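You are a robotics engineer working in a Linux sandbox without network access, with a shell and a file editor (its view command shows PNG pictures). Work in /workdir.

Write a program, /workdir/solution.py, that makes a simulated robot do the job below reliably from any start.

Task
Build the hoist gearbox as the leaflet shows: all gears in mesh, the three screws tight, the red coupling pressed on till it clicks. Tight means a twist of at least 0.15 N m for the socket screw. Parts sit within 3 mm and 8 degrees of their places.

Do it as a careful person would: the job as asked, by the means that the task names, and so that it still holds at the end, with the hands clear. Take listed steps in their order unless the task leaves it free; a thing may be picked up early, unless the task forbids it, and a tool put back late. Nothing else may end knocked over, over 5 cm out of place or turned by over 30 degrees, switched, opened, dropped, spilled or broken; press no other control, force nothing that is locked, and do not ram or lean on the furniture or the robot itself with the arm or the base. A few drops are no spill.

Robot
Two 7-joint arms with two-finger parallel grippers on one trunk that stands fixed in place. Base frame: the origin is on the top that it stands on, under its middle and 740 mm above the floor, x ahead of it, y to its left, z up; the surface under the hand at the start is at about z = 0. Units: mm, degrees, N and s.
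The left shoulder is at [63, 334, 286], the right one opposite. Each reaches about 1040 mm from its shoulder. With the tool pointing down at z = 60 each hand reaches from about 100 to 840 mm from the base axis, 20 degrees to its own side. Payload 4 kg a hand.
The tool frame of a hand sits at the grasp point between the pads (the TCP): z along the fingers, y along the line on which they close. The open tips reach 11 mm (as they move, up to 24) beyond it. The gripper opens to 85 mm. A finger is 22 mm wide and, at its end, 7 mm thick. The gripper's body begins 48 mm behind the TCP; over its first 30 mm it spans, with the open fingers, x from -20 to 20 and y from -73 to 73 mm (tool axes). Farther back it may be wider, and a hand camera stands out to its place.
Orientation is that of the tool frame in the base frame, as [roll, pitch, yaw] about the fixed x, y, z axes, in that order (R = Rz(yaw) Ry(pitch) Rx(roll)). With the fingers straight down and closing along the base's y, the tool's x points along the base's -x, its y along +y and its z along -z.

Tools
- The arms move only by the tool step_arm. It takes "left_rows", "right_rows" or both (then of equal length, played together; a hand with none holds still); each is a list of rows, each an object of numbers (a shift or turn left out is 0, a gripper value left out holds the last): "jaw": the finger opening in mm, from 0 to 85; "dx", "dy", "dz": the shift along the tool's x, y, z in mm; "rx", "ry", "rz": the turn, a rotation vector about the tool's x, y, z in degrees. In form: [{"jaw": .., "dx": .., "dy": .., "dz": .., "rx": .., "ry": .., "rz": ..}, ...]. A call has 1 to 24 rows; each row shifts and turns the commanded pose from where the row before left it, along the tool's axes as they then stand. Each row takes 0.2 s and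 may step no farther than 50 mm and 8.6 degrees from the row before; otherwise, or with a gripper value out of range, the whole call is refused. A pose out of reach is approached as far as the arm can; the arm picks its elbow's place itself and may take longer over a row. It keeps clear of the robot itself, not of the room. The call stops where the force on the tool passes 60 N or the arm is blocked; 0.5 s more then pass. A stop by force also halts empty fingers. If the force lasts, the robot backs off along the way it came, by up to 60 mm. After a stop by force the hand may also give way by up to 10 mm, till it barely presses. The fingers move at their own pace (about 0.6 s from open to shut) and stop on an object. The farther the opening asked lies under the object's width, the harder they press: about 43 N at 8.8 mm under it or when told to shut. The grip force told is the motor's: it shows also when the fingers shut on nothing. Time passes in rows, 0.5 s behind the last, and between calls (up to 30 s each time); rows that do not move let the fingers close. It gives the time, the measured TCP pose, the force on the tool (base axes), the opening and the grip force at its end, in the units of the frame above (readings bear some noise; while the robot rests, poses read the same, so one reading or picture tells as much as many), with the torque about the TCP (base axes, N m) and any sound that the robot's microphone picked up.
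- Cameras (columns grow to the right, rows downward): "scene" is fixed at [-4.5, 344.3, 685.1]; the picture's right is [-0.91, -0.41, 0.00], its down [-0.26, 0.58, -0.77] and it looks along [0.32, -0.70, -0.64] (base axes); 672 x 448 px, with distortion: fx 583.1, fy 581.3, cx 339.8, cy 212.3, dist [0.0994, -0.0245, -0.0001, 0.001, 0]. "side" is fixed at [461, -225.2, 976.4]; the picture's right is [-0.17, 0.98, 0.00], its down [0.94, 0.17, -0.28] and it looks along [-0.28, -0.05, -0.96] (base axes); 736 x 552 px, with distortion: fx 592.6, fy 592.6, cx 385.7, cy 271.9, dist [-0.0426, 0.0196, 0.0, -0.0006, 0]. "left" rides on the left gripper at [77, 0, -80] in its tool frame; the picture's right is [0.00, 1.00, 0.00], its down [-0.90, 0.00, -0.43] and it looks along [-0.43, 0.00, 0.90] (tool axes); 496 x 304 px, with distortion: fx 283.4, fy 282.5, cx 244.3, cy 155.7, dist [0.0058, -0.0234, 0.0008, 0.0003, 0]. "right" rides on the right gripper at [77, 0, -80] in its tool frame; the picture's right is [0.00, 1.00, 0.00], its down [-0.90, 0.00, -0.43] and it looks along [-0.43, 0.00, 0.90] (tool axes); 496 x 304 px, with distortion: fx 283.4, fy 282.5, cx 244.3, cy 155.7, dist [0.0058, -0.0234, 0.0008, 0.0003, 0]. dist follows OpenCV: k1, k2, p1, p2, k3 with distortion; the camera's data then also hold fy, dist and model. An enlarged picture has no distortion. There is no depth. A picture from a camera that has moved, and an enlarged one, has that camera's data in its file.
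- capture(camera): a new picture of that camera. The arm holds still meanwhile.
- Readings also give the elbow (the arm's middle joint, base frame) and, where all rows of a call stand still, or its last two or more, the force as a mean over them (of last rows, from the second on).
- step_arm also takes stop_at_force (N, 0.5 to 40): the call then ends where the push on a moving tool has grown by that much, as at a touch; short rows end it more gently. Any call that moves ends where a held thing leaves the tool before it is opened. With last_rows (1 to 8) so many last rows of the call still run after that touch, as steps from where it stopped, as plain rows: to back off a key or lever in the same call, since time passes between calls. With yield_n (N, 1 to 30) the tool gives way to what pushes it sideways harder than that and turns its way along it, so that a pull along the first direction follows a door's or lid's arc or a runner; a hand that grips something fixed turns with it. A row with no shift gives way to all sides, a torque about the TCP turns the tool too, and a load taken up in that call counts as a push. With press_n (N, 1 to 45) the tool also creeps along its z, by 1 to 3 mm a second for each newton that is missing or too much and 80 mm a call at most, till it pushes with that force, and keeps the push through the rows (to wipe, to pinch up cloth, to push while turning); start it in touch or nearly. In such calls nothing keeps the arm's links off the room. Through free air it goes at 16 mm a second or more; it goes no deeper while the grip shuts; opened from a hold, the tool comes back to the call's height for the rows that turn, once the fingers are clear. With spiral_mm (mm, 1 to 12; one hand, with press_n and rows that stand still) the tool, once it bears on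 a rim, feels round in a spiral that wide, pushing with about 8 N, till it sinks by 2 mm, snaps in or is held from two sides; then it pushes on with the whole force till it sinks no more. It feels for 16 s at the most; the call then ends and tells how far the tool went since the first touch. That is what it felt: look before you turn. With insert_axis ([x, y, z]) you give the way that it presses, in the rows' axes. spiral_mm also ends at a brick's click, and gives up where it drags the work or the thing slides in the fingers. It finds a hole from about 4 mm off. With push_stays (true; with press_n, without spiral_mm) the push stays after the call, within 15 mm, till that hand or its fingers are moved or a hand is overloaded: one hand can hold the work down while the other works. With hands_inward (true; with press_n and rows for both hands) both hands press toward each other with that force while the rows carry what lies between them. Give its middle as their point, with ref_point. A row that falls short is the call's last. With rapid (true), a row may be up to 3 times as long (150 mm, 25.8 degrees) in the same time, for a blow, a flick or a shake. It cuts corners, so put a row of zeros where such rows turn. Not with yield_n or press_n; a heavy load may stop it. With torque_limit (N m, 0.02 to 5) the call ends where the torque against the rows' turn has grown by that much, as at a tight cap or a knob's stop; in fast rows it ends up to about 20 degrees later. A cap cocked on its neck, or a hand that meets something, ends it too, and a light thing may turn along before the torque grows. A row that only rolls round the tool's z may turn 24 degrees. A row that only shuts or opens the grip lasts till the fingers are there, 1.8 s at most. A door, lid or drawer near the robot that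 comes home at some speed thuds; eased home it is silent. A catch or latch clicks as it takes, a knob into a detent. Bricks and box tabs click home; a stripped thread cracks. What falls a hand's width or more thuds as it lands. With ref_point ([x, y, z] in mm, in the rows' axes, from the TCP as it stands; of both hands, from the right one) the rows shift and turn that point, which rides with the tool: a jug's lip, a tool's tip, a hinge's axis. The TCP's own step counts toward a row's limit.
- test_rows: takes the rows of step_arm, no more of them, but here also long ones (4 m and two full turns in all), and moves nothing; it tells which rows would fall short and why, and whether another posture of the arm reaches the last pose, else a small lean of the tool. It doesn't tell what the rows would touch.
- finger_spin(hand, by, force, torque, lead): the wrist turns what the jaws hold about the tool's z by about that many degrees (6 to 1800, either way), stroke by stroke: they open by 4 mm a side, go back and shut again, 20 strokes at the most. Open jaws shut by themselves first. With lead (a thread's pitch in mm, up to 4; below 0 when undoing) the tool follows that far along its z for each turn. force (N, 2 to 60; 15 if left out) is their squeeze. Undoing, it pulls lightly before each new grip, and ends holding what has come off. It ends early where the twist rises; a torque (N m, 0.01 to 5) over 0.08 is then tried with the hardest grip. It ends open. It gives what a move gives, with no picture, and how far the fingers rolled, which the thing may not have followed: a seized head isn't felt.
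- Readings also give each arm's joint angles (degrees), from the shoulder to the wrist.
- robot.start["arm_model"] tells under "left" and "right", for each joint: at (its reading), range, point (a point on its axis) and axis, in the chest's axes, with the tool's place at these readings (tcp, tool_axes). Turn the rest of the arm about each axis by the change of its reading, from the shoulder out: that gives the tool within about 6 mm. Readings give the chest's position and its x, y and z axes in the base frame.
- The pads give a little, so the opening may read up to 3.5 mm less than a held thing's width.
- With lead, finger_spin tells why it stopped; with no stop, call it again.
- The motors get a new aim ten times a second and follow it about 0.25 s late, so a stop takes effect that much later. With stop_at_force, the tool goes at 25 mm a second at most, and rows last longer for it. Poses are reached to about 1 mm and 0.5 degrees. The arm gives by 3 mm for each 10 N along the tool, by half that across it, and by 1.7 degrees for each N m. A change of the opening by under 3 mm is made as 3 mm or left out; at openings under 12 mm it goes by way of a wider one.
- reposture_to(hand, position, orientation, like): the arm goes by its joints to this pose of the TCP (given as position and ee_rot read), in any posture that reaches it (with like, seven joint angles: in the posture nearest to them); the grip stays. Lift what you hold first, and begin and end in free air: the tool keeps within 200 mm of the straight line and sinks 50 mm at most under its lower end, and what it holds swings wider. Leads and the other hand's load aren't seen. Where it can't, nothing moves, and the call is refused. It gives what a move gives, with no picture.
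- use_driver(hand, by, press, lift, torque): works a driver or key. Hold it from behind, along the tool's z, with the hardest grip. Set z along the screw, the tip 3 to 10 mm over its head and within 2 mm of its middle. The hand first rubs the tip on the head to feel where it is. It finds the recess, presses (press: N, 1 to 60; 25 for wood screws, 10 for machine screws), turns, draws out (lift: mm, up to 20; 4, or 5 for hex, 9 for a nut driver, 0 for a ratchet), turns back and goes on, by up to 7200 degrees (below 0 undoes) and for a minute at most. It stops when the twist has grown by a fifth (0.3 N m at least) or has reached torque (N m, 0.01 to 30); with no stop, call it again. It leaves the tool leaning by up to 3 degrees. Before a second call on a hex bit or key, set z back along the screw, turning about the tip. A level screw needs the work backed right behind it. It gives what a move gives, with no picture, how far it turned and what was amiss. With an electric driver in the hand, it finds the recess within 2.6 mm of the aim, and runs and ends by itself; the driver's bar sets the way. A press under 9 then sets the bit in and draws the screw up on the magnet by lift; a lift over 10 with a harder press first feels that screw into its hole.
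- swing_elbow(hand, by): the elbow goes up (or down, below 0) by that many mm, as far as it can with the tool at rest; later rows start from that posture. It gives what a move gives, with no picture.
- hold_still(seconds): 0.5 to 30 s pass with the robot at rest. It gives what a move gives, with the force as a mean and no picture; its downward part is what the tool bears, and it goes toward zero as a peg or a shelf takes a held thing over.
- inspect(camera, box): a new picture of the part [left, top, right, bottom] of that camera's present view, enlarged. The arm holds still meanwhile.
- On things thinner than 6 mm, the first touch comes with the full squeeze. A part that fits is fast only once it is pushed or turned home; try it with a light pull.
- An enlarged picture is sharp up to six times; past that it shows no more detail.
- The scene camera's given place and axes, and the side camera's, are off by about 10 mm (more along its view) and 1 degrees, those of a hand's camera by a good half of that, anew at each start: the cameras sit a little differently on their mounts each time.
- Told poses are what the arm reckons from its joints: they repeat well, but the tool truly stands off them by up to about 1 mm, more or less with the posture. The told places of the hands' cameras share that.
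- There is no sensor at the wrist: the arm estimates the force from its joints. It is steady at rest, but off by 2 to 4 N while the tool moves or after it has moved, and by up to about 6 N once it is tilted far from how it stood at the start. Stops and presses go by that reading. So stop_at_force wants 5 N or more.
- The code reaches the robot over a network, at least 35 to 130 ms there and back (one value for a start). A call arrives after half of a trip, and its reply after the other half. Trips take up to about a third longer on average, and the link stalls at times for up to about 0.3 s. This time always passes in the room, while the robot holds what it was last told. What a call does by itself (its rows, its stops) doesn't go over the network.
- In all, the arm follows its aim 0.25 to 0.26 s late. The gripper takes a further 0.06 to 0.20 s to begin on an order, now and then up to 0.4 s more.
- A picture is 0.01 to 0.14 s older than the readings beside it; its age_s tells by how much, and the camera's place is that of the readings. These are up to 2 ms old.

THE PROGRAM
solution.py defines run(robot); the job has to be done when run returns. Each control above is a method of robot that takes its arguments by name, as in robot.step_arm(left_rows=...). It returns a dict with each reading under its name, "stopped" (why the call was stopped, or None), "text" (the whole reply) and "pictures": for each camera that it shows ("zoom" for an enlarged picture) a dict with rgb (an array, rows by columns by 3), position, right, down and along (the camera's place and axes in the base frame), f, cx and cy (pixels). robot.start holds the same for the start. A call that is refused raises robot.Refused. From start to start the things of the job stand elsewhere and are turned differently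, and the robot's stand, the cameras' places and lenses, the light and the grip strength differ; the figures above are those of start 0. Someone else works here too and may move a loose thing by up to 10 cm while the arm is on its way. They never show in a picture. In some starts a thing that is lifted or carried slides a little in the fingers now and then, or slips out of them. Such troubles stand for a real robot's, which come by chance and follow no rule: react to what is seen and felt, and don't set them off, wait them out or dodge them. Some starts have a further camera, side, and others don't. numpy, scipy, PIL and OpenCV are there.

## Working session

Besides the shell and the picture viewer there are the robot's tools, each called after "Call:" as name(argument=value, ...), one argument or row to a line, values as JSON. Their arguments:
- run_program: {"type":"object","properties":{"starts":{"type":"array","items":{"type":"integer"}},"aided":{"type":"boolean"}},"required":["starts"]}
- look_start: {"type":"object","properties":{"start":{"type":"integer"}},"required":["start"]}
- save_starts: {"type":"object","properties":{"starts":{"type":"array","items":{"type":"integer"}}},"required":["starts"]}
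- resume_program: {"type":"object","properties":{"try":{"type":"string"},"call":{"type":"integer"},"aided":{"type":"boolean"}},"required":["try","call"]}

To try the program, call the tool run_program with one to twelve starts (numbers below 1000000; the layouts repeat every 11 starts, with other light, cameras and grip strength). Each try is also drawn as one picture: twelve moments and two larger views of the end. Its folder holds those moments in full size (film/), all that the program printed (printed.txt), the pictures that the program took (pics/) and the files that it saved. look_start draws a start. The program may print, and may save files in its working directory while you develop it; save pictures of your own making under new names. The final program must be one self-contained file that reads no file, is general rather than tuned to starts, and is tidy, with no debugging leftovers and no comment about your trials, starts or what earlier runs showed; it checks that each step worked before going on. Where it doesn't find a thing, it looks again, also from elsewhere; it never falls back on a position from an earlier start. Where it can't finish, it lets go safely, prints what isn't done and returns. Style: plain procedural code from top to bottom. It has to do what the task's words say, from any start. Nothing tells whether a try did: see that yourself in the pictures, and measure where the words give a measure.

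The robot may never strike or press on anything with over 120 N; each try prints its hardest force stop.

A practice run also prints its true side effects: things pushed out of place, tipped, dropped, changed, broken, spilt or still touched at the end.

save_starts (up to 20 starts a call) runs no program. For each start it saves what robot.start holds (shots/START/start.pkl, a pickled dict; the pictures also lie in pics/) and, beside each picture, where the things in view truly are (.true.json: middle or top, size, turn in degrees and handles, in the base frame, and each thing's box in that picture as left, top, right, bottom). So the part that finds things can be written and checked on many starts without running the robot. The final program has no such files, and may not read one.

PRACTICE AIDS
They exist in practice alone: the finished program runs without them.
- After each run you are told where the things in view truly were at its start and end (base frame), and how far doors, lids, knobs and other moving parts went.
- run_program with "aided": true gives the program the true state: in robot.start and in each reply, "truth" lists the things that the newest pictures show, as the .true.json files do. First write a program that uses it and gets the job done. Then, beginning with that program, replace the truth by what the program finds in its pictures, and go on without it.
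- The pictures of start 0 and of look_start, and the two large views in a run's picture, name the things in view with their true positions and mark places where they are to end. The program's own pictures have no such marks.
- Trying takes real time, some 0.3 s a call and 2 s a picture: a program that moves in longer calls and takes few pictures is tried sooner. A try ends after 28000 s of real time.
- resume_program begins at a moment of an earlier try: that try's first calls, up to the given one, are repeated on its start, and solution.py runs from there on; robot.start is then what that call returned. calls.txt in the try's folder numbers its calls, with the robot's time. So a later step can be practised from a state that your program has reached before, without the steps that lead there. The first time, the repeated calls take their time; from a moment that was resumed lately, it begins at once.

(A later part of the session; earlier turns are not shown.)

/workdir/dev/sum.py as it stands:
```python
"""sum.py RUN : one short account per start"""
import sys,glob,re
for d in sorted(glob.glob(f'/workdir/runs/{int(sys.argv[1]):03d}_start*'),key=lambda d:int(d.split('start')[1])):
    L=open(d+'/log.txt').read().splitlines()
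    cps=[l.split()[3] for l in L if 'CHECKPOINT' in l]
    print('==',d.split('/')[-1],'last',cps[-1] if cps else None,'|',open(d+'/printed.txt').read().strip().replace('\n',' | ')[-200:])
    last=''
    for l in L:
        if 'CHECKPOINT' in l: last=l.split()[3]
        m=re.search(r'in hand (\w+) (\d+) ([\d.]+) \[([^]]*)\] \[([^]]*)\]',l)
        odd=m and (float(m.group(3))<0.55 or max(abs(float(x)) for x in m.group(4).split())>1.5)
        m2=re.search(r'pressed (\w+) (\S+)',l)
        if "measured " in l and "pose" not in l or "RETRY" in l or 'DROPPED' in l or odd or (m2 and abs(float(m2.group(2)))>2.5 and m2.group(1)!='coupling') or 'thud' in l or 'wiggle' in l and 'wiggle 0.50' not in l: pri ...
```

Call:
run_program(
  starts=[1,6,9,25,26,27,28,29,30,31,32,33],
)

```text
start 1: the program ran to its end; ended at 2359 s after 1085 calls; force stops 0; side effects: none; picture: runs/025_start1/film.png
truly, at the start (base frame, mm): bronze bush middle [334.0, -156.0, 8.0], turned -100.0 degrees; bronze bush middle [215.0, -190.0, 8.0], turned -82.0 degrees; bronze bush middle [132.0, -347.0, 8.0], turned -104.0 degrees; bronze bush middle [252.0, -342.0, 8.0], turned -84.0 degrees; planet gear middle [159.0, -160.0, 8.0], turned -67.0 degrees; planet gear middle [216.0, -269.0, 8.0], turned -93.0 degrees; planet gear middle [112.0, -250.0, 8.0], turned -92.0 degrees; sun gear shaft middle [188.0, -477.0, 38.0], turned -126.0 degrees; ring gear middle [383.0, -460.0, 9.0], turned -93.0 degrees; gearbox cover middle [384.0, -280.0, 27.0], turned -30.0 degrees; socket screw middle [395.0, -35.0, 22.0], turned -90.0 degrees; socket screw middle [395.0, -75.0, 22.0], turned -90.0 degrees; socket screw middle [395.0, -115.0, 22.0], turned -90.0 degrees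; drive coupling middle [267.0, -500.0, 15.0], turned -84.0 degrees; leaflet middle [584.0, -215.0, 133.0], turned -90.0 degrees; hex key middle [455.0, -75.0, 13.0], turned -90.0 degrees
truly, at the end (base frame, mm): bronze bush middle [255.0, -90.0, 24.0], turned -108.0 degrees; bronze bush middle [289.0, -90.0, 24.0], turned -123.0 degrees; bronze bush middle [238.0, -120.0, 24.0], turned 43.0 degrees; bronze bush middle [238.0, -60.0, 24.0], turned -14.0 degrees; planet gear middle [289.0, -90.0, 24.0], turned -84.0 degrees; planet gear middle [239.0, -60.0, 24.0], turned -63.0 degrees; planet gear middle [238.0, -119.0, 24.0], turned -107.0 degrees; sun gear shaft middle [255.0, -90.0, 54.0], turned -43.0 degrees; ring gear middle [256.0, -90.0, 25.0], turned -14.0 degrees; gearbox cover middle [244.0, -90.0, 43.0], turned -90.0 degrees; socket screw middle [297.0, -18.0, 28.0], turned -116.0 degrees; socket screw middle [172.0, -90.0, 28.0], turned 25.0 degrees; socket screw middle [296.0, -162.0, 28.0], turned 164.0 degrees; drive coupling middle [257.0, -435.0, 15.0], turned -157.0 degrees; leaflet middle [584.0, -215.0, 133.0], turned -90.0 degrees; hex key middle [455.0, -75.0, 13.0], turned -90.0 degrees
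Stopped: none was found. Not fitted: coupling
2698 611

start 6: the program ran to its end; ended at 1136 s after 553 calls; force stops 0; side effects: none; picture: runs/025_start6/film.png
truly, at the start (base frame, mm): bronze bush middle [220.0, -187.0, 8.0], turned -61.0 degrees; bronze bush middle [212.0, -313.0, 8.0], turned -87.0 degrees; bronze bush middle [217.0, -274.0, 8.0], turned -80.0 degrees; bronze bush middle [157.0, -269.0, 8.0], turned -55.0 degrees; planet gear middle [76.0, -102.0, 8.0], turned -121.0 degrees; planet gear middle [117.0, -191.0, 8.0], turned -41.0 degrees; planet gear middle [182.0, -363.0, 8.0], turned -98.0 degrees; sun gear shaft middle [193.0, -501.0, 38.0], turned -89.0 degrees; ring gear middle [361.0, -486.0, 9.0], turned -90.0 degrees; gearbox cover middle [384.0, -280.0, 27.0], turned -30.0 degrees; socket screw middle [395.0, -35.0, 22.0], turned -90.0 degrees; socket screw middle [395.0, -75.0, 22.0], turned -90.0 degrees; socket screw middle [395.0, -115.0, 22.0], turned -90.0 degrees; drive coupling middle [155.0, -424.0, 15.0], turned -107.0 degrees; leaflet middle [584.0, -215.0, 133.0], turned -90.0 degrees; hex key middle [455.0, -75.0, 13.0], turned -90.0 degrees
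truly, at the end (base frame, mm): bronze bush middle [255.0, -90.0, 24.0], turned -133.0 degrees; bronze bush middle [238.0, -61.0, 24.0], turned -30.0 degrees; bronze bush middle [288.0, -90.0, 24.0], turned -58.0 degrees; bronze bush middle [238.0, -119.0, 24.0], turned -34.0 degrees; planet gear middle [289.0, -90.0, 24.0], turned -161.0 degrees; planet gear middle [238.0, -60.0, 24.0], turned -41.0 degrees; planet gear middle [239.0, -119.0, 24.0], turned -41.0 degrees; ring gear middle [256.0, -90.0, 25.0], turned -6.0 degrees; gearbox cover middle [244.0, -89.0, 43.0], turned -90.0 degrees; socket screw middle [296.0, -18.0, 28.0], turned -86.0 degrees; socket screw middle [172.0, -90.0, 28.0], turned 31.0 degrees; socket screw middle [297.0, -162.0, 28.0], turned 161.0 degrees; drive coupling middle [256.0, -89.0, 91.0], turned 0.0 degrees; leaflet middle [584.0, -215.0, 133.0], turned -90.0 degrees; hex key middle [455.0, -75.0, 13.0], turned -90.0 degrees; brake disc middle [390.0, 530.0, 10.0], turned -70.0 degrees
The gearbox is built.
1332 73

start 9: the program ran to its end; ended at 749 s after 470 calls; force stops 0; side effects: none; picture: runs/025_start9/film.png
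truly, at the start (base frame, mm): bronze bush middle [260.0, -233.0, 8.0], turned -93.0 degrees; bronze bush middle [207.0, -280.0, 8.0], turned -85.0 degrees; bronze bush middle [259.0, -332.0, 8.0], turned -60.0 degrees; bronze bush middle [259.0, -412.0, 8.0], turned -93.0 degrees; planet gear middle [129.0, -220.0, 8.0], turned -85.0 degrees; planet gear middle [201.0, -204.0, 8.0], turned -84.0 degrees; planet gear middle [178.0, -330.0, 8.0], turned -76.0 degrees; sun gear shaft middle [92.0, -451.0, 38.0], turned -113.0 degrees; ring gear middle [363.0, -491.0, 9.0], turned -90.0 degrees; gearbox cover middle [384.0, -280.0, 27.0], turned -30.0 degrees; socket screw middle [395.0, -35.0, 22.0], turned -90.0 degrees; socket screw middle [395.0, -75.0, 22.0], turned -90.0 degrees; socket screw middle [395.0, -115.0, 22.0], turned -90.0 degrees; drive coupling middle [204.0, -419.0, 15.0], turned -58.0 degrees; leaflet middle [584.0, -215.0, 133.0], turned -90.0 degrees; hex key middle [455.0, -75.0, 13.0], turned -90.0 degrees
truly, at the end (base frame, mm): bronze bush middle [255.0, -90.0, 24.0], turned -83.0 degrees; bronze bush middle [238.0, -119.0, 24.0], turned -57.0 degrees; bronze bush middle [238.0, -61.0, 24.0], turned 20.0 degrees; bronze bush middle [289.0, -90.0, 24.0], turned -23.0 degrees; planet gear middle [238.0, -60.0, 24.0], turned -112.0 degrees; planet gear middle [289.0, -90.0, 24.0], turned -88.0 degrees; planet gear middle [178.0, -330.0, 8.0], turned -76.0 degrees; sun gear shaft middle [92.0, -451.0, 38.0], turned -113.0 degrees; ring gear middle [256.0, -90.0, 25.0], turned -6.0 degrees; gearbox cover middle [384.0, -280.0, 27.0], turned -30.0 degrees; socket screw middle [395.0, -35.0, 22.0], turned -90.0 degrees; socket screw middle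 [395.0, -75.0, 22.0], turned -90.0 degrees; socket screw middle [395.0, -115.0, 22.0], turned -90.0 degrees; drive coupling middle [204.0, -419.0, 15.0], turned -58.0 degrees; leaflet middle [584.0, -215.0, 133.0], turned -90.0 degrees; hex key middle [455.0, -75.0, 13.0], turned -90.0 degrees
Stopped: the hand did not get to its place (None). Not fitted: planet, sun, cover, screw, coupling
857 138

start 25: the program ran to its end; ended at 1659 s after 902 calls; force stops 0; side effects: none; picture: runs/025_start25/film.png
truly, at the start (base frame, mm): bronze bush middle [174.0, -243.0, 8.0], turned -89.0 degrees; bronze bush middle [212.0, -237.0, 8.0], turned -118.0 degrees; bronze bush middle [209.0, -318.0, 8.0], turned -92.0 degrees; bronze bush middle [258.0, -355.0, 8.0], turned -75.0 degrees; planet gear middle [106.0, -130.0, 8.0], turned -117.0 degrees; planet gear middle [125.0, -206.0, 8.0], turned -84.0 degrees; planet gear middle [144.0, -302.0, 8.0], turned -91.0 degrees; sun gear shaft middle [69.0, -458.0, 38.0], turned -94.0 degrees; ring gear middle [401.0, -485.0, 9.0], turned -94.0 degrees; gearbox cover middle [384.0, -280.0, 27.0], turned -30.0 degrees; socket screw middle [395.0, -35.0, 22.0], turned -90.0 degrees; socket screw middle [395.0, -75.0, 22.0], turned -90.0 degrees; socket screw middle [395.0, -115.0, 22.0], turned -90.0 degrees; drive coupling middle [275.0, -441.0, 15.0], turned -73.0 degrees; hex key middle [455.0, -75.0, 13.0], turned -90.0 degrees; leaflet middle [584.0, -215.0, 133.0], turned -90.0 degrees
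truly, at the end (base frame, mm): bronze bush middle [238.0, -119.0, 24.0], turned -79.0 degrees; bronze bush middle [289.0, -90.0, 24.0], turned -95.0 degrees; bronze bush middle [238.0, -61.0, 24.0], turned -14.0 degrees; bronze bush middle [255.0, -90.0, 24.0], turned -6.0 degrees; planet gear middle [289.0, -90.0, 24.0], turned -160.0 degrees; planet gear middle [238.0, -61.0, 24.0], turned -65.0 degrees; planet gear middle [238.0, -119.0, 24.0], turned -64.0 degrees; sun gear shaft middle [187.0, -522.0, 13.0], turned -110.0 degrees; ring gear middle [256.0, -90.0, 25.0], turned -14.0 degrees; gearbox cover middle [384.0, -280.0, 27.0], turned -30.0 degrees; socket screw middle [395.0, -35.0, 22.0], turned -90.0 degrees; socket screw middle [395.0, -75.0, 22.0], turned -90.0 degrees; socket screw middle [395.0, -115.0, 22.0], turned -90.0 degrees; drive coupling middle [275.0, -441.0, 15.0], turned -73.0 degrees; leaflet middle [584.0, -215.0, 133.0], turned -90.0 degrees; hex key middle [455.0, -75.0, 13.0], turned -90.0 degrees
Stopped: none was found. Not fitted: sun, cover, screw, coupling
1722 391

start 26: the program ran to its end; ended at 1117 s after 533 calls; force stops 0; side effects: none; picture: runs/025_start26/film.png
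truly, at the start (base frame, mm): bronze bush middle [182.0, -167.0, 8.0], turned -115.0 degrees; bronze bush middle [158.0, -299.0, 8.0], turned -71.0 degrees; bronze bush middle [252.0, -332.0, 8.0], turned -69.0 degrees; bronze bush middle [259.0, -395.0, 8.0], turned -102.0 degrees; planet gear middle [83.0, -121.0, 8.0], turned -54.0 degrees; planet gear middle [212.0, -243.0, 8.0], turned -83.0 degrees; planet gear middle [204.0, -389.0, 8.0], turned -62.0 degrees; sun gear shaft middle [207.0, -499.0, 38.0], turned -78.0 degrees; ring gear middle [386.0, -459.0, 9.0], turned -94.0 degrees; gearbox cover middle [384.0, -280.0, 27.0], turned -30.0 degrees; socket screw middle [395.0, -35.0, 22.0], turned -90.0 degrees; socket screw middle [395.0, -75.0, 22.0], turned -90.0 degrees; socket screw middle [395.0, -115.0, 22.0], turned -90.0 degrees; drive coupling middle [150.0, -469.0, 15.0], turned -119.0 degrees; hex key middle [455.0, -75.0, 13.0], turned -90.0 degrees; leaflet middle [584.0, -215.0, 133.0], turned -90.0 degrees
truly, at the end (base frame, mm): bronze bush middle [289.0, -90.0, 24.0], turned -86.0 degrees; bronze bush middle [238.0, -119.0, 24.0], turned -41.0 degrees; bronze bush middle [238.0, -61.0, 24.0], turned 0.0 degrees; bronze bush middle [255.0, -90.0, 24.0], turned -21.0 degrees; planet gear middle [289.0, -90.0, 24.0], turned -87.0 degrees; planet gear middle [239.0, -61.0, 24.0], turned -63.0 degrees; planet gear middle [238.0, -119.0, 24.0], turned 9.0 degrees; sun gear shaft middle [255.0, -90.0, 54.0], turned 17.0 degrees; ring gear middle [255.0, -89.0, 25.0], turned -14.0 degrees; gearbox cover middle [243.0, -90.0, 43.0], turned -90.0 degrees; socket screw middle [297.0, -18.0, 28.0], turned -92.0 degrees; socket screw middle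 [172.0, -90.0, 28.0], turned 7.0 degrees; socket screw middle [296.0, -162.0, 28.0], turned 159.0 degrees; drive coupling middle [255.0, -90.0, 91.0], turned 0.0 degrees; leaflet middle [584.0, -215.0, 133.0], turned -90.0 degrees; hex key middle [455.0, -75.0, 13.0], turned -90.0 degrees
The gearbox is built.
1380 68

start 27: the program ran to its end; ended at 74 s after 39 calls; force stops 0; side effects: none; picture: runs/025_start27/film.png
truly, at the start (base frame, mm): bronze bush middle [217.0, -247.0, 8.0], turned -73.0 degrees; bronze bush middle [254.0, -261.0, 8.0], turned -115.0 degrees; bronze bush middle [192.0, -202.0, 8.0], turned -95.0 degrees; bronze bush middle [198.0, -395.0, 8.0], turned -95.0 degrees; planet gear middle [59.0, -104.0, 8.0], turned -76.0 degrees; planet gear middle [101.0, -235.0, 8.0], turned -91.0 degrees; planet gear middle [210.0, -333.0, 8.0], turned -65.0 degrees; sun gear shaft middle [91.0, -422.0, 38.0], turned -119.0 degrees; ring gear middle [403.0, -467.0, 9.0], turned -89.0 degrees; gearbox cover middle [384.0, -280.0, 27.0], turned -30.0 degrees; socket screw middle [395.0, -35.0, 22.0], turned -90.0 degrees; socket screw middle [395.0, -75.0, 22.0], turned -90.0 degrees; socket screw middle [395.0, -115.0, 22.0], turned -90.0 degrees; drive coupling middle [237.0, -497.0, 15.0], turned -65.0 degrees; leaflet middle [584.0, -215.0, 133.0], turned -90.0 degrees; hex key middle [455.0, -75.0, 13.0], turned -90.0 degrees
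truly, at the end (base frame, mm): bronze bush middle [217.0, -247.0, 8.0], turned -73.0 degrees; bronze bush middle [254.0, -261.0, 8.0], turned -115.0 degrees; bronze bush middle [192.0, -202.0, 8.0], turned -95.0 degrees; bronze bush middle [198.0, -395.0, 8.0], turned -95.0 degrees; planet gear middle [59.0, -104.0, 8.0], turned -76.0 degrees; planet gear middle [101.0, -235.0, 8.0], turned -91.0 degrees; planet gear middle [210.0, -333.0, 8.0], turned -65.0 degrees; sun gear shaft middle [91.0, -422.0, 38.0], turned -119.0 degrees; ring gear middle [403.0, -467.0, 9.0], turned -89.0 degrees; gearbox cover middle [384.0, -280.0, 27.0], turned -30.0 degrees; socket screw middle [395.0, -35.0, 22.0], turned -90.0 degrees; socket screw middle [395.0, -75.0, 22.0], turned -90.0 degrees; socket screw middle [395.0, -115.0, 22.0], turned -90.0 degrees; drive coupling middle [237.0, -497.0, 15.0], turned -65.0 degrees; leaflet middle [584.0, -215.0, 133.0], turned -90.0 degrees; hex key middle [455.0, -75.0, 13.0], turned -90.0 degrees
Stopped: the housing was not found. Not fitted: bush, ring, planet, sun, cover, screw, coupling
115 22

start 28: the program ran to its end; ended at 1281 s after 628 calls; force stops 0; side effects: none; picture: runs/025_start28/film.png
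truly, at the start (base frame, mm): bronze bush middle [220.0, -187.0, 8.0], turned -61.0 degrees; bronze bush middle [212.0, -313.0, 8.0], turned -87.0 degrees; bronze bush middle [217.0, -274.0, 8.0], turned -80.0 degrees; bronze bush middle [157.0, -269.0, 8.0], turned -55.0 degrees; planet gear middle [76.0, -102.0, 8.0], turned -121.0 degrees; planet gear middle [117.0, -191.0, 8.0], turned -41.0 degrees; planet gear middle [182.0, -363.0, 8.0], turned -98.0 degrees; sun gear shaft middle [193.0, -501.0, 38.0], turned -89.0 degrees; ring gear middle [361.0, -486.0, 9.0], turned -90.0 degrees; gearbox cover middle [384.0, -280.0, 27.0], turned -30.0 degrees; socket screw middle [395.0, -35.0, 22.0], turned -90.0 degrees; socket screw middle [395.0, -75.0, 22.0], turned -90.0 degrees; socket screw middle [395.0, -115.0, 22.0], turned -90.0 degrees; drive coupling middle [155.0, -424.0, 15.0], turned -107.0 degrees; hex key middle [455.0, -75.0, 13.0], turned -90.0 degrees; leaflet middle [584.0, -215.0, 133.0], turned -90.0 degrees
truly, at the end (base frame, mm): bronze bush middle [255.0, -90.0, 24.0], turned -131.0 degrees; bronze bush middle [238.0, -61.0, 24.0], turned -23.0 degrees; bronze bush middle [289.0, -90.0, 24.0], turned -59.0 degrees; bronze bush middle [238.0, -119.0, 24.0], turned -34.0 degrees; planet gear middle [289.0, -89.0, 24.0], turned -160.0 degrees; planet gear middle [238.0, -60.0, 24.0], turned -64.0 degrees; planet gear middle [239.0, -119.0, 24.0], turned -41.0 degrees; sun gear shaft middle [255.0, -90.0, 54.0], turned 21.0 degrees; ring gear middle [256.0, -89.0, 25.0], turned -6.0 degrees; gearbox cover middle [244.0, -90.0, 43.0], turned -90.0 degrees; socket screw middle [296.0, -18.0, 28.0], turned -104.0 degrees; socket screw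 middle [172.0, -90.0, 28.0], turned 2.0 degrees; socket screw middle [296.0, -162.0, 28.0], turned 167.0 degrees; drive coupling middle [255.0, -90.0, 91.0], turned -3.0 degrees; leaflet middle [584.0, -215.0, 133.0], turned -90.0 degrees; hex key middle [455.0, -75.0, 13.0], turned -90.0 degrees
The gearbox is built.
1545 112

start 29: the program ran to its end; ended at 1087 s after 526 calls; force stops 0; side effects: none; picture: runs/025_start29/film.png
truly, at the start (base frame, mm): bronze bush middle [175.0, -223.0, 8.0], turned -116.0 degrees; bronze bush middle [251.0, -205.0, 8.0], turned -97.0 degrees; bronze bush middle [247.0, -307.0, 8.0], turned -115.0 degrees; bronze bush middle [280.0, -409.0, 8.0], turned -111.0 degrees; planet gear middle [111.0, -146.0, 8.0], turned -67.0 degrees; planet gear middle [187.0, -302.0, 8.0], turned -44.0 degrees; planet gear middle [171.0, -409.0, 8.0], turned -54.0 degrees; sun gear shaft middle [81.0, -452.0, 38.0], turned -71.0 degrees; ring gear middle [402.0, -449.0, 9.0], turned -88.0 degrees; gearbox cover middle [384.0, -280.0, 27.0], turned -30.0 degrees; socket screw middle [395.0, -35.0, 22.0], turned -90.0 degrees; socket screw middle [395.0, -75.0, 22.0], turned -90.0 degrees; socket screw middle [395.0, -115.0, 22.0], turned -90.0 degrees; drive coupling middle [238.0, -455.0, 15.0], turned -119.0 degrees; hex key middle [455.0, -75.0, 13.0], turned -90.0 degrees; leaflet middle [584.0, -215.0, 133.0], turned -90.0 degrees
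truly, at the end (base frame, mm): bronze bush middle [238.0, -119.0, 24.0], turned -106.0 degrees; bronze bush middle [289.0, -90.0, 24.0], turned -77.0 degrees; bronze bush middle [238.0, -60.0, 24.0], turned -51.0 degrees; bronze bush middle [255.0, -90.0, 24.0], turned -31.0 degrees; planet gear middle [289.0, -90.0, 24.0], turned -87.0 degrees; planet gear middle [238.0, -60.0, 24.0], turned 9.0 degrees; planet gear middle [238.0, -119.0, 24.0], turned 33.0 degrees; sun gear shaft middle [255.0, -90.0, 54.0], turned 49.0 degrees; ring gear middle [256.0, -90.0, 25.0], turned -14.0 degrees; gearbox cover middle [244.0, -90.0, 43.0], turned -90.0 degrees; socket screw middle [297.0, -18.0, 28.0], turned -102.0 degrees; socket screw middle [172.0, -90.0, 28.0], turned 9.0 degrees; socket screw middle [297.0, -162.0, 28.0], turned 121.0 degrees; drive coupling middle [255.0, -90.0, 91.0], turned -2.0 degrees; leaflet middle [584.0, -215.0, 133.0], turned -90.0 degrees; hex key middle [455.0, -75.0, 13.0], turned -90.0 degrees
The gearbox is built.
1292 65

start 30: the program ran to its end; ended at 1132 s after 539 calls; force stops 0; side effects: none; picture: runs/025_start30/film.png
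truly, at the start (base frame, mm): bronze bush middle [347.0, -148.0, 8.0], turned -74.0 degrees; bronze bush middle [261.0, -264.0, 8.0], turned -118.0 degrees; bronze bush middle [166.0, -335.0, 8.0], turned -62.0 degrees; bronze bush middle [230.0, -303.0, 8.0], turned -108.0 degrees; planet gear middle [106.0, -127.0, 8.0], turned -97.0 degrees; planet gear middle [70.0, -235.0, 8.0], turned -65.0 degrees; planet gear middle [165.0, -266.0, 8.0], turned -57.0 degrees; sun gear shaft middle [201.0, -507.0, 38.0], turned -101.0 degrees; ring gear middle [360.0, -459.0, 9.0], turned -89.0 degrees; gearbox cover middle [384.0, -280.0, 27.0], turned -30.0 degrees; socket screw middle [395.0, -35.0, 22.0], turned -90.0 degrees; socket screw middle [395.0, -75.0, 22.0], turned -90.0 degrees; socket screw middle [395.0, -115.0, 22.0], turned -90.0 degrees; drive coupling middle [208.0, -438.0, 15.0], turned -87.0 degrees; leaflet middle [588.0, -230.0, 133.0], turned -90.0 degrees; hex key middle [455.0, -75.0, 13.0], turned -90.0 degrees
truly, at the end (base frame, mm): bronze bush middle [255.0, -90.0, 24.0], turned -66.0 degrees; bronze bush middle [289.0, -90.0, 24.0], turned -89.0 degrees; bronze bush middle [238.0, -119.0, 24.0], turned -13.0 degrees; bronze bush middle [238.0, -61.0, 24.0], turned -46.0 degrees; planet gear middle [289.0, -90.0, 24.0], turned -135.0 degrees; planet gear middle [238.0, -119.0, 24.0], turned -112.0 degrees; planet gear middle [238.0, -60.0, 24.0], turned -39.0 degrees; sun gear shaft middle [255.0, -90.0, 54.0], turned -9.0 degrees; ring gear middle [256.0, -90.0, 25.0], turned -14.0 degrees; gearbox cover middle [244.0, -90.0, 43.0], turned -90.0 degrees; socket screw middle [296.0, -18.0, 28.0], turned -116.0 degrees; socket screw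 middle [172.0, -90.0, 28.0], turned 26.0 degrees; socket screw middle [297.0, -162.0, 28.0], turned 157.0 degrees; drive coupling middle [255.0, -90.0, 91.0], turned 1.0 degrees; leaflet middle [588.0, -230.0, 133.0], turned -90.0 degrees; hex key middle [455.0, -75.0, 13.0], turned -90.0 degrees
The gearbox is built.
1340 66

start 31: the program ran to its end; ended at 1132 s after 534 calls; force stops 0; side effects: none; picture: runs/025_start31/film.png
truly, at the start (base frame, mm): bronze bush middle [260.0, -233.0, 8.0], turned -93.0 degrees; bronze bush middle [207.0, -280.0, 8.0], turned -85.0 degrees; bronze bush middle [259.0, -332.0, 8.0], turned -60.0 degrees; bronze bush middle [259.0, -412.0, 8.0], turned -93.0 degrees; planet gear middle [129.0, -220.0, 8.0], turned -85.0 degrees; planet gear middle [201.0, -204.0, 8.0], turned -84.0 degrees; planet gear middle [178.0, -330.0, 8.0], turned -76.0 degrees; sun gear shaft middle [92.0, -451.0, 38.0], turned -113.0 degrees; ring gear middle [363.0, -491.0, 9.0], turned -90.0 degrees; gearbox cover middle [384.0, -280.0, 27.0], turned -30.0 degrees; socket screw middle [395.0, -35.0, 22.0], turned -90.0 degrees; socket screw middle [395.0, -75.0, 22.0], turned -90.0 degrees; socket screw middle [395.0, -115.0, 22.0], turned -90.0 degrees; drive coupling middle [204.0, -419.0, 15.0], turned -58.0 degrees; hex key middle [455.0, -75.0, 13.0], turned -90.0 degrees; leaflet middle [584.0, -215.0, 133.0], turned -90.0 degrees
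truly, at the end (base frame, mm): bronze bush middle [255.0, -90.0, 24.0], turned -83.0 degrees; bronze bush middle [238.0, -119.0, 24.0], turned -63.0 degrees; bronze bush middle [238.0, -61.0, 24.0], turned 19.0 degrees; bronze bush middle [289.0, -90.0, 24.0], turned -32.0 degrees; planet gear middle [239.0, -60.0, 24.0], turned -88.0 degrees; planet gear middle [288.0, -90.0, 24.0], turned -88.0 degrees; planet gear middle [238.0, -119.0, 24.0], turned -39.0 degrees; ring gear middle [255.0, -90.0, 25.0], turned -6.0 degrees; gearbox cover middle [243.0, -90.0, 43.0], turned -90.0 degrees; socket screw middle [297.0, -18.0, 28.0], turned -93.0 degrees; socket screw middle [172.0, -90.0, 28.0], turned 26.0 degrees; socket screw middle [297.0, -162.0, 28.0], turned 158.0 degrees; drive coupling middle [256.0, -89.0, 91.0], turned 2.0 degrees; leaflet middle [584.0, -215.0, 133.0], turned -90.0 degrees; hex key middle [455.0, -75.0, 13.0], turned -90.0 degrees; brake disc middle [390.0, 530.0, 10.0], turned -70.0 degrees
The gearbox is built.
1323 65

start 32: the program ran to its end; ended at 1145 s after 543 calls; force stops 0; side effects: none; picture: runs/025_start32/film.png
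truly, at the start (base frame, mm): bronze bush middle [262.0, -236.0, 8.0], turned -71.0 degrees; bronze bush middle [235.0, -284.0, 8.0], turned -80.0 degrees; bronze bush middle [260.0, -327.0, 8.0], turned -88.0 degrees; bronze bush middle [220.0, -380.0, 8.0], turned -100.0 degrees; planet gear middle [208.0, -218.0, 8.0], turned -73.0 degrees; planet gear middle [131.0, -242.0, 8.0], turned -57.0 degrees; planet gear middle [174.0, -323.0, 8.0], turned -59.0 degrees; sun gear shaft middle [109.0, -415.0, 38.0], turned -123.0 degrees; ring gear middle [360.0, -448.0, 9.0], turned -91.0 degrees; gearbox cover middle [384.0, -280.0, 27.0], turned -30.0 degrees; socket screw middle [395.0, -35.0, 22.0], turned -90.0 degrees; socket screw middle [395.0, -75.0, 22.0], turned -90.0 degrees; socket screw middle [395.0, -115.0, 22.0], turned -90.0 degrees; drive coupling middle [245.0, -471.0, 15.0], turned -54.0 degrees; leaflet middle [584.0, -195.0, 133.0], turned -90.0 degrees; hex key middle [455.0, -75.0, 13.0], turned -90.0 degrees
truly, at the end (base frame, mm): bronze bush middle [255.0, -90.0, 24.0], turned -63.0 degrees; bronze bush middle [238.0, -61.0, 24.0], turned -10.0 degrees; bronze bush middle [289.0, -90.0, 24.0], turned -47.0 degrees; bronze bush middle [238.0, -119.0, 24.0], turned -39.0 degrees; planet gear middle [289.0, -90.0, 24.0], turned -62.0 degrees; planet gear middle [238.0, -119.0, 25.0], turned -63.0 degrees; planet gear middle [238.0, -60.0, 24.0], turned -15.0 degrees; sun gear shaft middle [255.0, -90.0, 54.0], turned -13.0 degrees; ring gear middle [256.0, -90.0, 25.0], turned -14.0 degrees; gearbox cover middle [243.0, -89.0, 43.0], turned -90.0 degrees; socket screw middle [297.0, -18.0, 28.0], turned -87.0 degrees; socket screw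 middle [172.0, -90.0, 28.0], turned 30.0 degrees; socket screw middle [297.0, -162.0, 28.0], turned 161.0 degrees; drive coupling middle [255.0, -90.0, 91.0], turned 0.0 degrees; leaflet middle [584.0, -195.0, 133.0], turned -90.0 degrees; hex key middle [455.0, -75.0, 13.0], turned -90.0 degrees
The gearbox is built.
1374 64

start 33: the program ran to its end; ended at 1159 s after 533 calls; force stops 0; side effects: none; picture: runs/025_start33/film.png
truly, at the start (base frame, mm): bronze bush middle [171.0, -205.0, 8.0], turned -59.0 degrees; bronze bush middle [225.0, -207.0, 8.0], turned -126.0 degrees; bronze bush middle [214.0, -304.0, 8.0], turned -116.0 degrees; bronze bush middle [222.0, -260.0, 8.0], turned -102.0 degrees; planet gear middle [136.0, -145.0, 8.0], turned -75.0 degrees; planet gear middle [135.0, -263.0, 8.0], turned -94.0 degrees; planet gear middle [179.0, -367.0, 8.0], turned -65.0 degrees; sun gear shaft middle [210.0, -486.0, 38.0], turned -81.0 degrees; ring gear middle [371.0, -463.0, 9.0], turned -82.0 degrees; gearbox cover middle [384.0, -280.0, 27.0], turned -30.0 degrees; socket screw middle [395.0, -35.0, 22.0], turned -90.0 degrees; socket screw middle [395.0, -75.0, 22.0], turned -90.0 degrees; socket screw middle [395.0, -115.0, 22.0], turned -90.0 degrees; drive coupling middle [266.0, -501.0, 15.0], turned -87.0 degrees; hex key middle [455.0, -75.0, 13.0], turned -90.0 degrees; leaflet middle [584.0, -215.0, 133.0], turned -90.0 degrees
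truly, at the end (base frame, mm): bronze bush middle [238.0, -61.0, 24.0], turned -28.0 degrees; bronze bush middle [255.0, -90.0, 24.0], turned -126.0 degrees; bronze bush middle [238.0, -119.0, 24.0], turned -76.0 degrees; bronze bush middle [289.0, -90.0, 24.0], turned -70.0 degrees; planet gear middle [289.0, -90.0, 24.0], turned -99.0 degrees; planet gear middle [238.0, -119.0, 24.0], turned -100.0 degrees; planet gear middle [238.0, -60.0, 24.0], turned 21.0 degrees; sun gear shaft middle [255.0, -90.0, 54.0], turned 32.0 degrees; ring gear middle [256.0, -89.0, 25.0], turned -1.0 degrees; gearbox cover middle [243.0, -90.0, 43.0], turned -90.0 degrees; socket screw middle [296.0, -18.0, 28.0], turned -86.0 degrees; socket screw middle [172.0, -90.0, 28.0], turned 15.0 degrees; socket screw middle [297.0, -162.0, 28.0], turned 159.0 degrees; drive coupling middle [255.0, -90.0, 91.0], turned 0.0 degrees; leaflet middle [584.0, -215.0, 133.0], turned -90.0 degrees; hex key middle [455.0, -75.0, 13.0], turned -90.0 degrees
The gearbox is built.
1345 67
```

```bash
cd /workdir && python3 dev/sum.py 25 | cut -c1-170 | awk '/^==/{n=0} n++<22'
```

```text
== 025_start1 last drop1086.5 | Stopped: none was found. Not fitted: coupling | 2698 611
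     planet3 [308 t481] wiggle 1.00 [255.15 -89.41  31.37] [1.2, 0.4, 3.2]
     planet3 [310 t486] wiggle 1.50 [254.93 -89.5   31.17] [0.6, 3.5, 6.5]
     planet3 [312 t490] wiggle 2.00 [254.79 -89.61  30.97] [1.1, 3.8, 3.6]
     screw3 [521 t1086] RETRY it slipped out of the fingers
     screw3 [521 t1086] DROPPED coupling [ 342.2 -354.5  119.5]
     drop1086.5 [606 t1274] RETRY none was found
     drop1086.5 [693 t1463] RETRY none was found
     drop1086.5 [788 t1669] RETRY none was found
     drop1086.5 [884 t1882] RETRY none was found
     drop1086.5 [985 t2117] RETRY none was found
     drop1086.5 [1084 t2353] RETRY none was found
== 025_start6 last coupling1 | The gearbox is built. | 1332 73
== 025_start9 last planet2 | Stopped: the hand did not get to its place (None). Not fitted: planet, sun, cover, screw, coupling | 857 138
     planet1 [230 t344] RETRY the grip missed
     planet1 [259 t387] measured planet 76 0.95 [  90.8  -158.68    0.04] 0.42
     planet2 [297 t456] RETRY the hand did not get to its place (None)
     planet2 [322 t499] RETRY the hand did not get to its place (None)
     planet2 [354 t557] RETRY the hand did not get to its place (None)
     planet2 [380 t598] RETRY the hand did not get to its place (None)
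     planet2 [407 t640] RETRY the hand did not get to its place (None)
     planet2 [441 t702] RETRY the hand did not get to its place (None)
     planet2 [467 t744] RETRY the hand did not get to its place (None)
     planet2 [468 t746] RETRY the hand did not get to its place (None)
== 025_start25 last drop494.5 | Stopped: none was found. Not fitted: sun, cover, screw, coupling | 1722 391
     planet3 [299 t494] RETRY it slipped out of the fingers
     planet3 [299 t494] DROPPED sun [ 197.9 -525.    91.7]
     drop494.5 [393 t678] RETRY none was found
     drop494.5 [494 t874] RETRY none was found
     drop494.5 [597 t1073] RETRY none was found
     drop494.5 [699 t1272] RETRY none was found
     drop494.5 [801 t1470] RETRY none was found
     drop494.5 [901 t1654] RETRY none was found
== 025_start26 last coupling1 | The gearbox is built. | 1380 68
     planet2 [290 t455] pressed planet 9.24
== 025_start27 last None | Stopped: the housing was not found. Not fitted: bush, ring, planet, sun, cover, screw, coupling | 115 22
== 025_start28 last coupling1 | The gearbox is built. | 1545 112
     sun1 [345 t513] in hand cover 77 0.37 [ 1.99 -2.62  0.13] [ 0.1  -0.08 -0.59]
     sun1 [345 t513] RETRY it has slid in the fingers
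     sun1 [378 t560] measured cover 90 0.74 [ 390.59 -269.7     0.2 ] 0.16
     cover1 [398 t628] measured screw 94 0.78 [394.7  -34.61  11.11] 0.73
     screw1 [455 t796] measured screw 100 0.81 [394.65 -74.28  11.34] 1.22
     screw2 [537 t1048] measured screw 108 0.80 [ 394.92 -115.16   10.69] 1.15
     screw3 [590 t1205] RETRY the hand did not get to its place (stopped in row 17 (right hand): the arm was blocked (arm near the robot's body); the co
     screw3 [597 t1216] measured coupling 116 0.56 [ 155.6  -423.57    1.25] 0.39
== 025_start29 last coupling1 | The gearbox is built. | 1292 65
== 025_start30 last coupling1 | The gearbox is built. | 1340 66
== 025_start31 last coupling1 | The gearbox is built. | 1323 65
== 025_start32 last coupling1 | The gearbox is built. | 1374 64
== 025_start33 last coupling1 | The gearbox is built. | 1345 67
```

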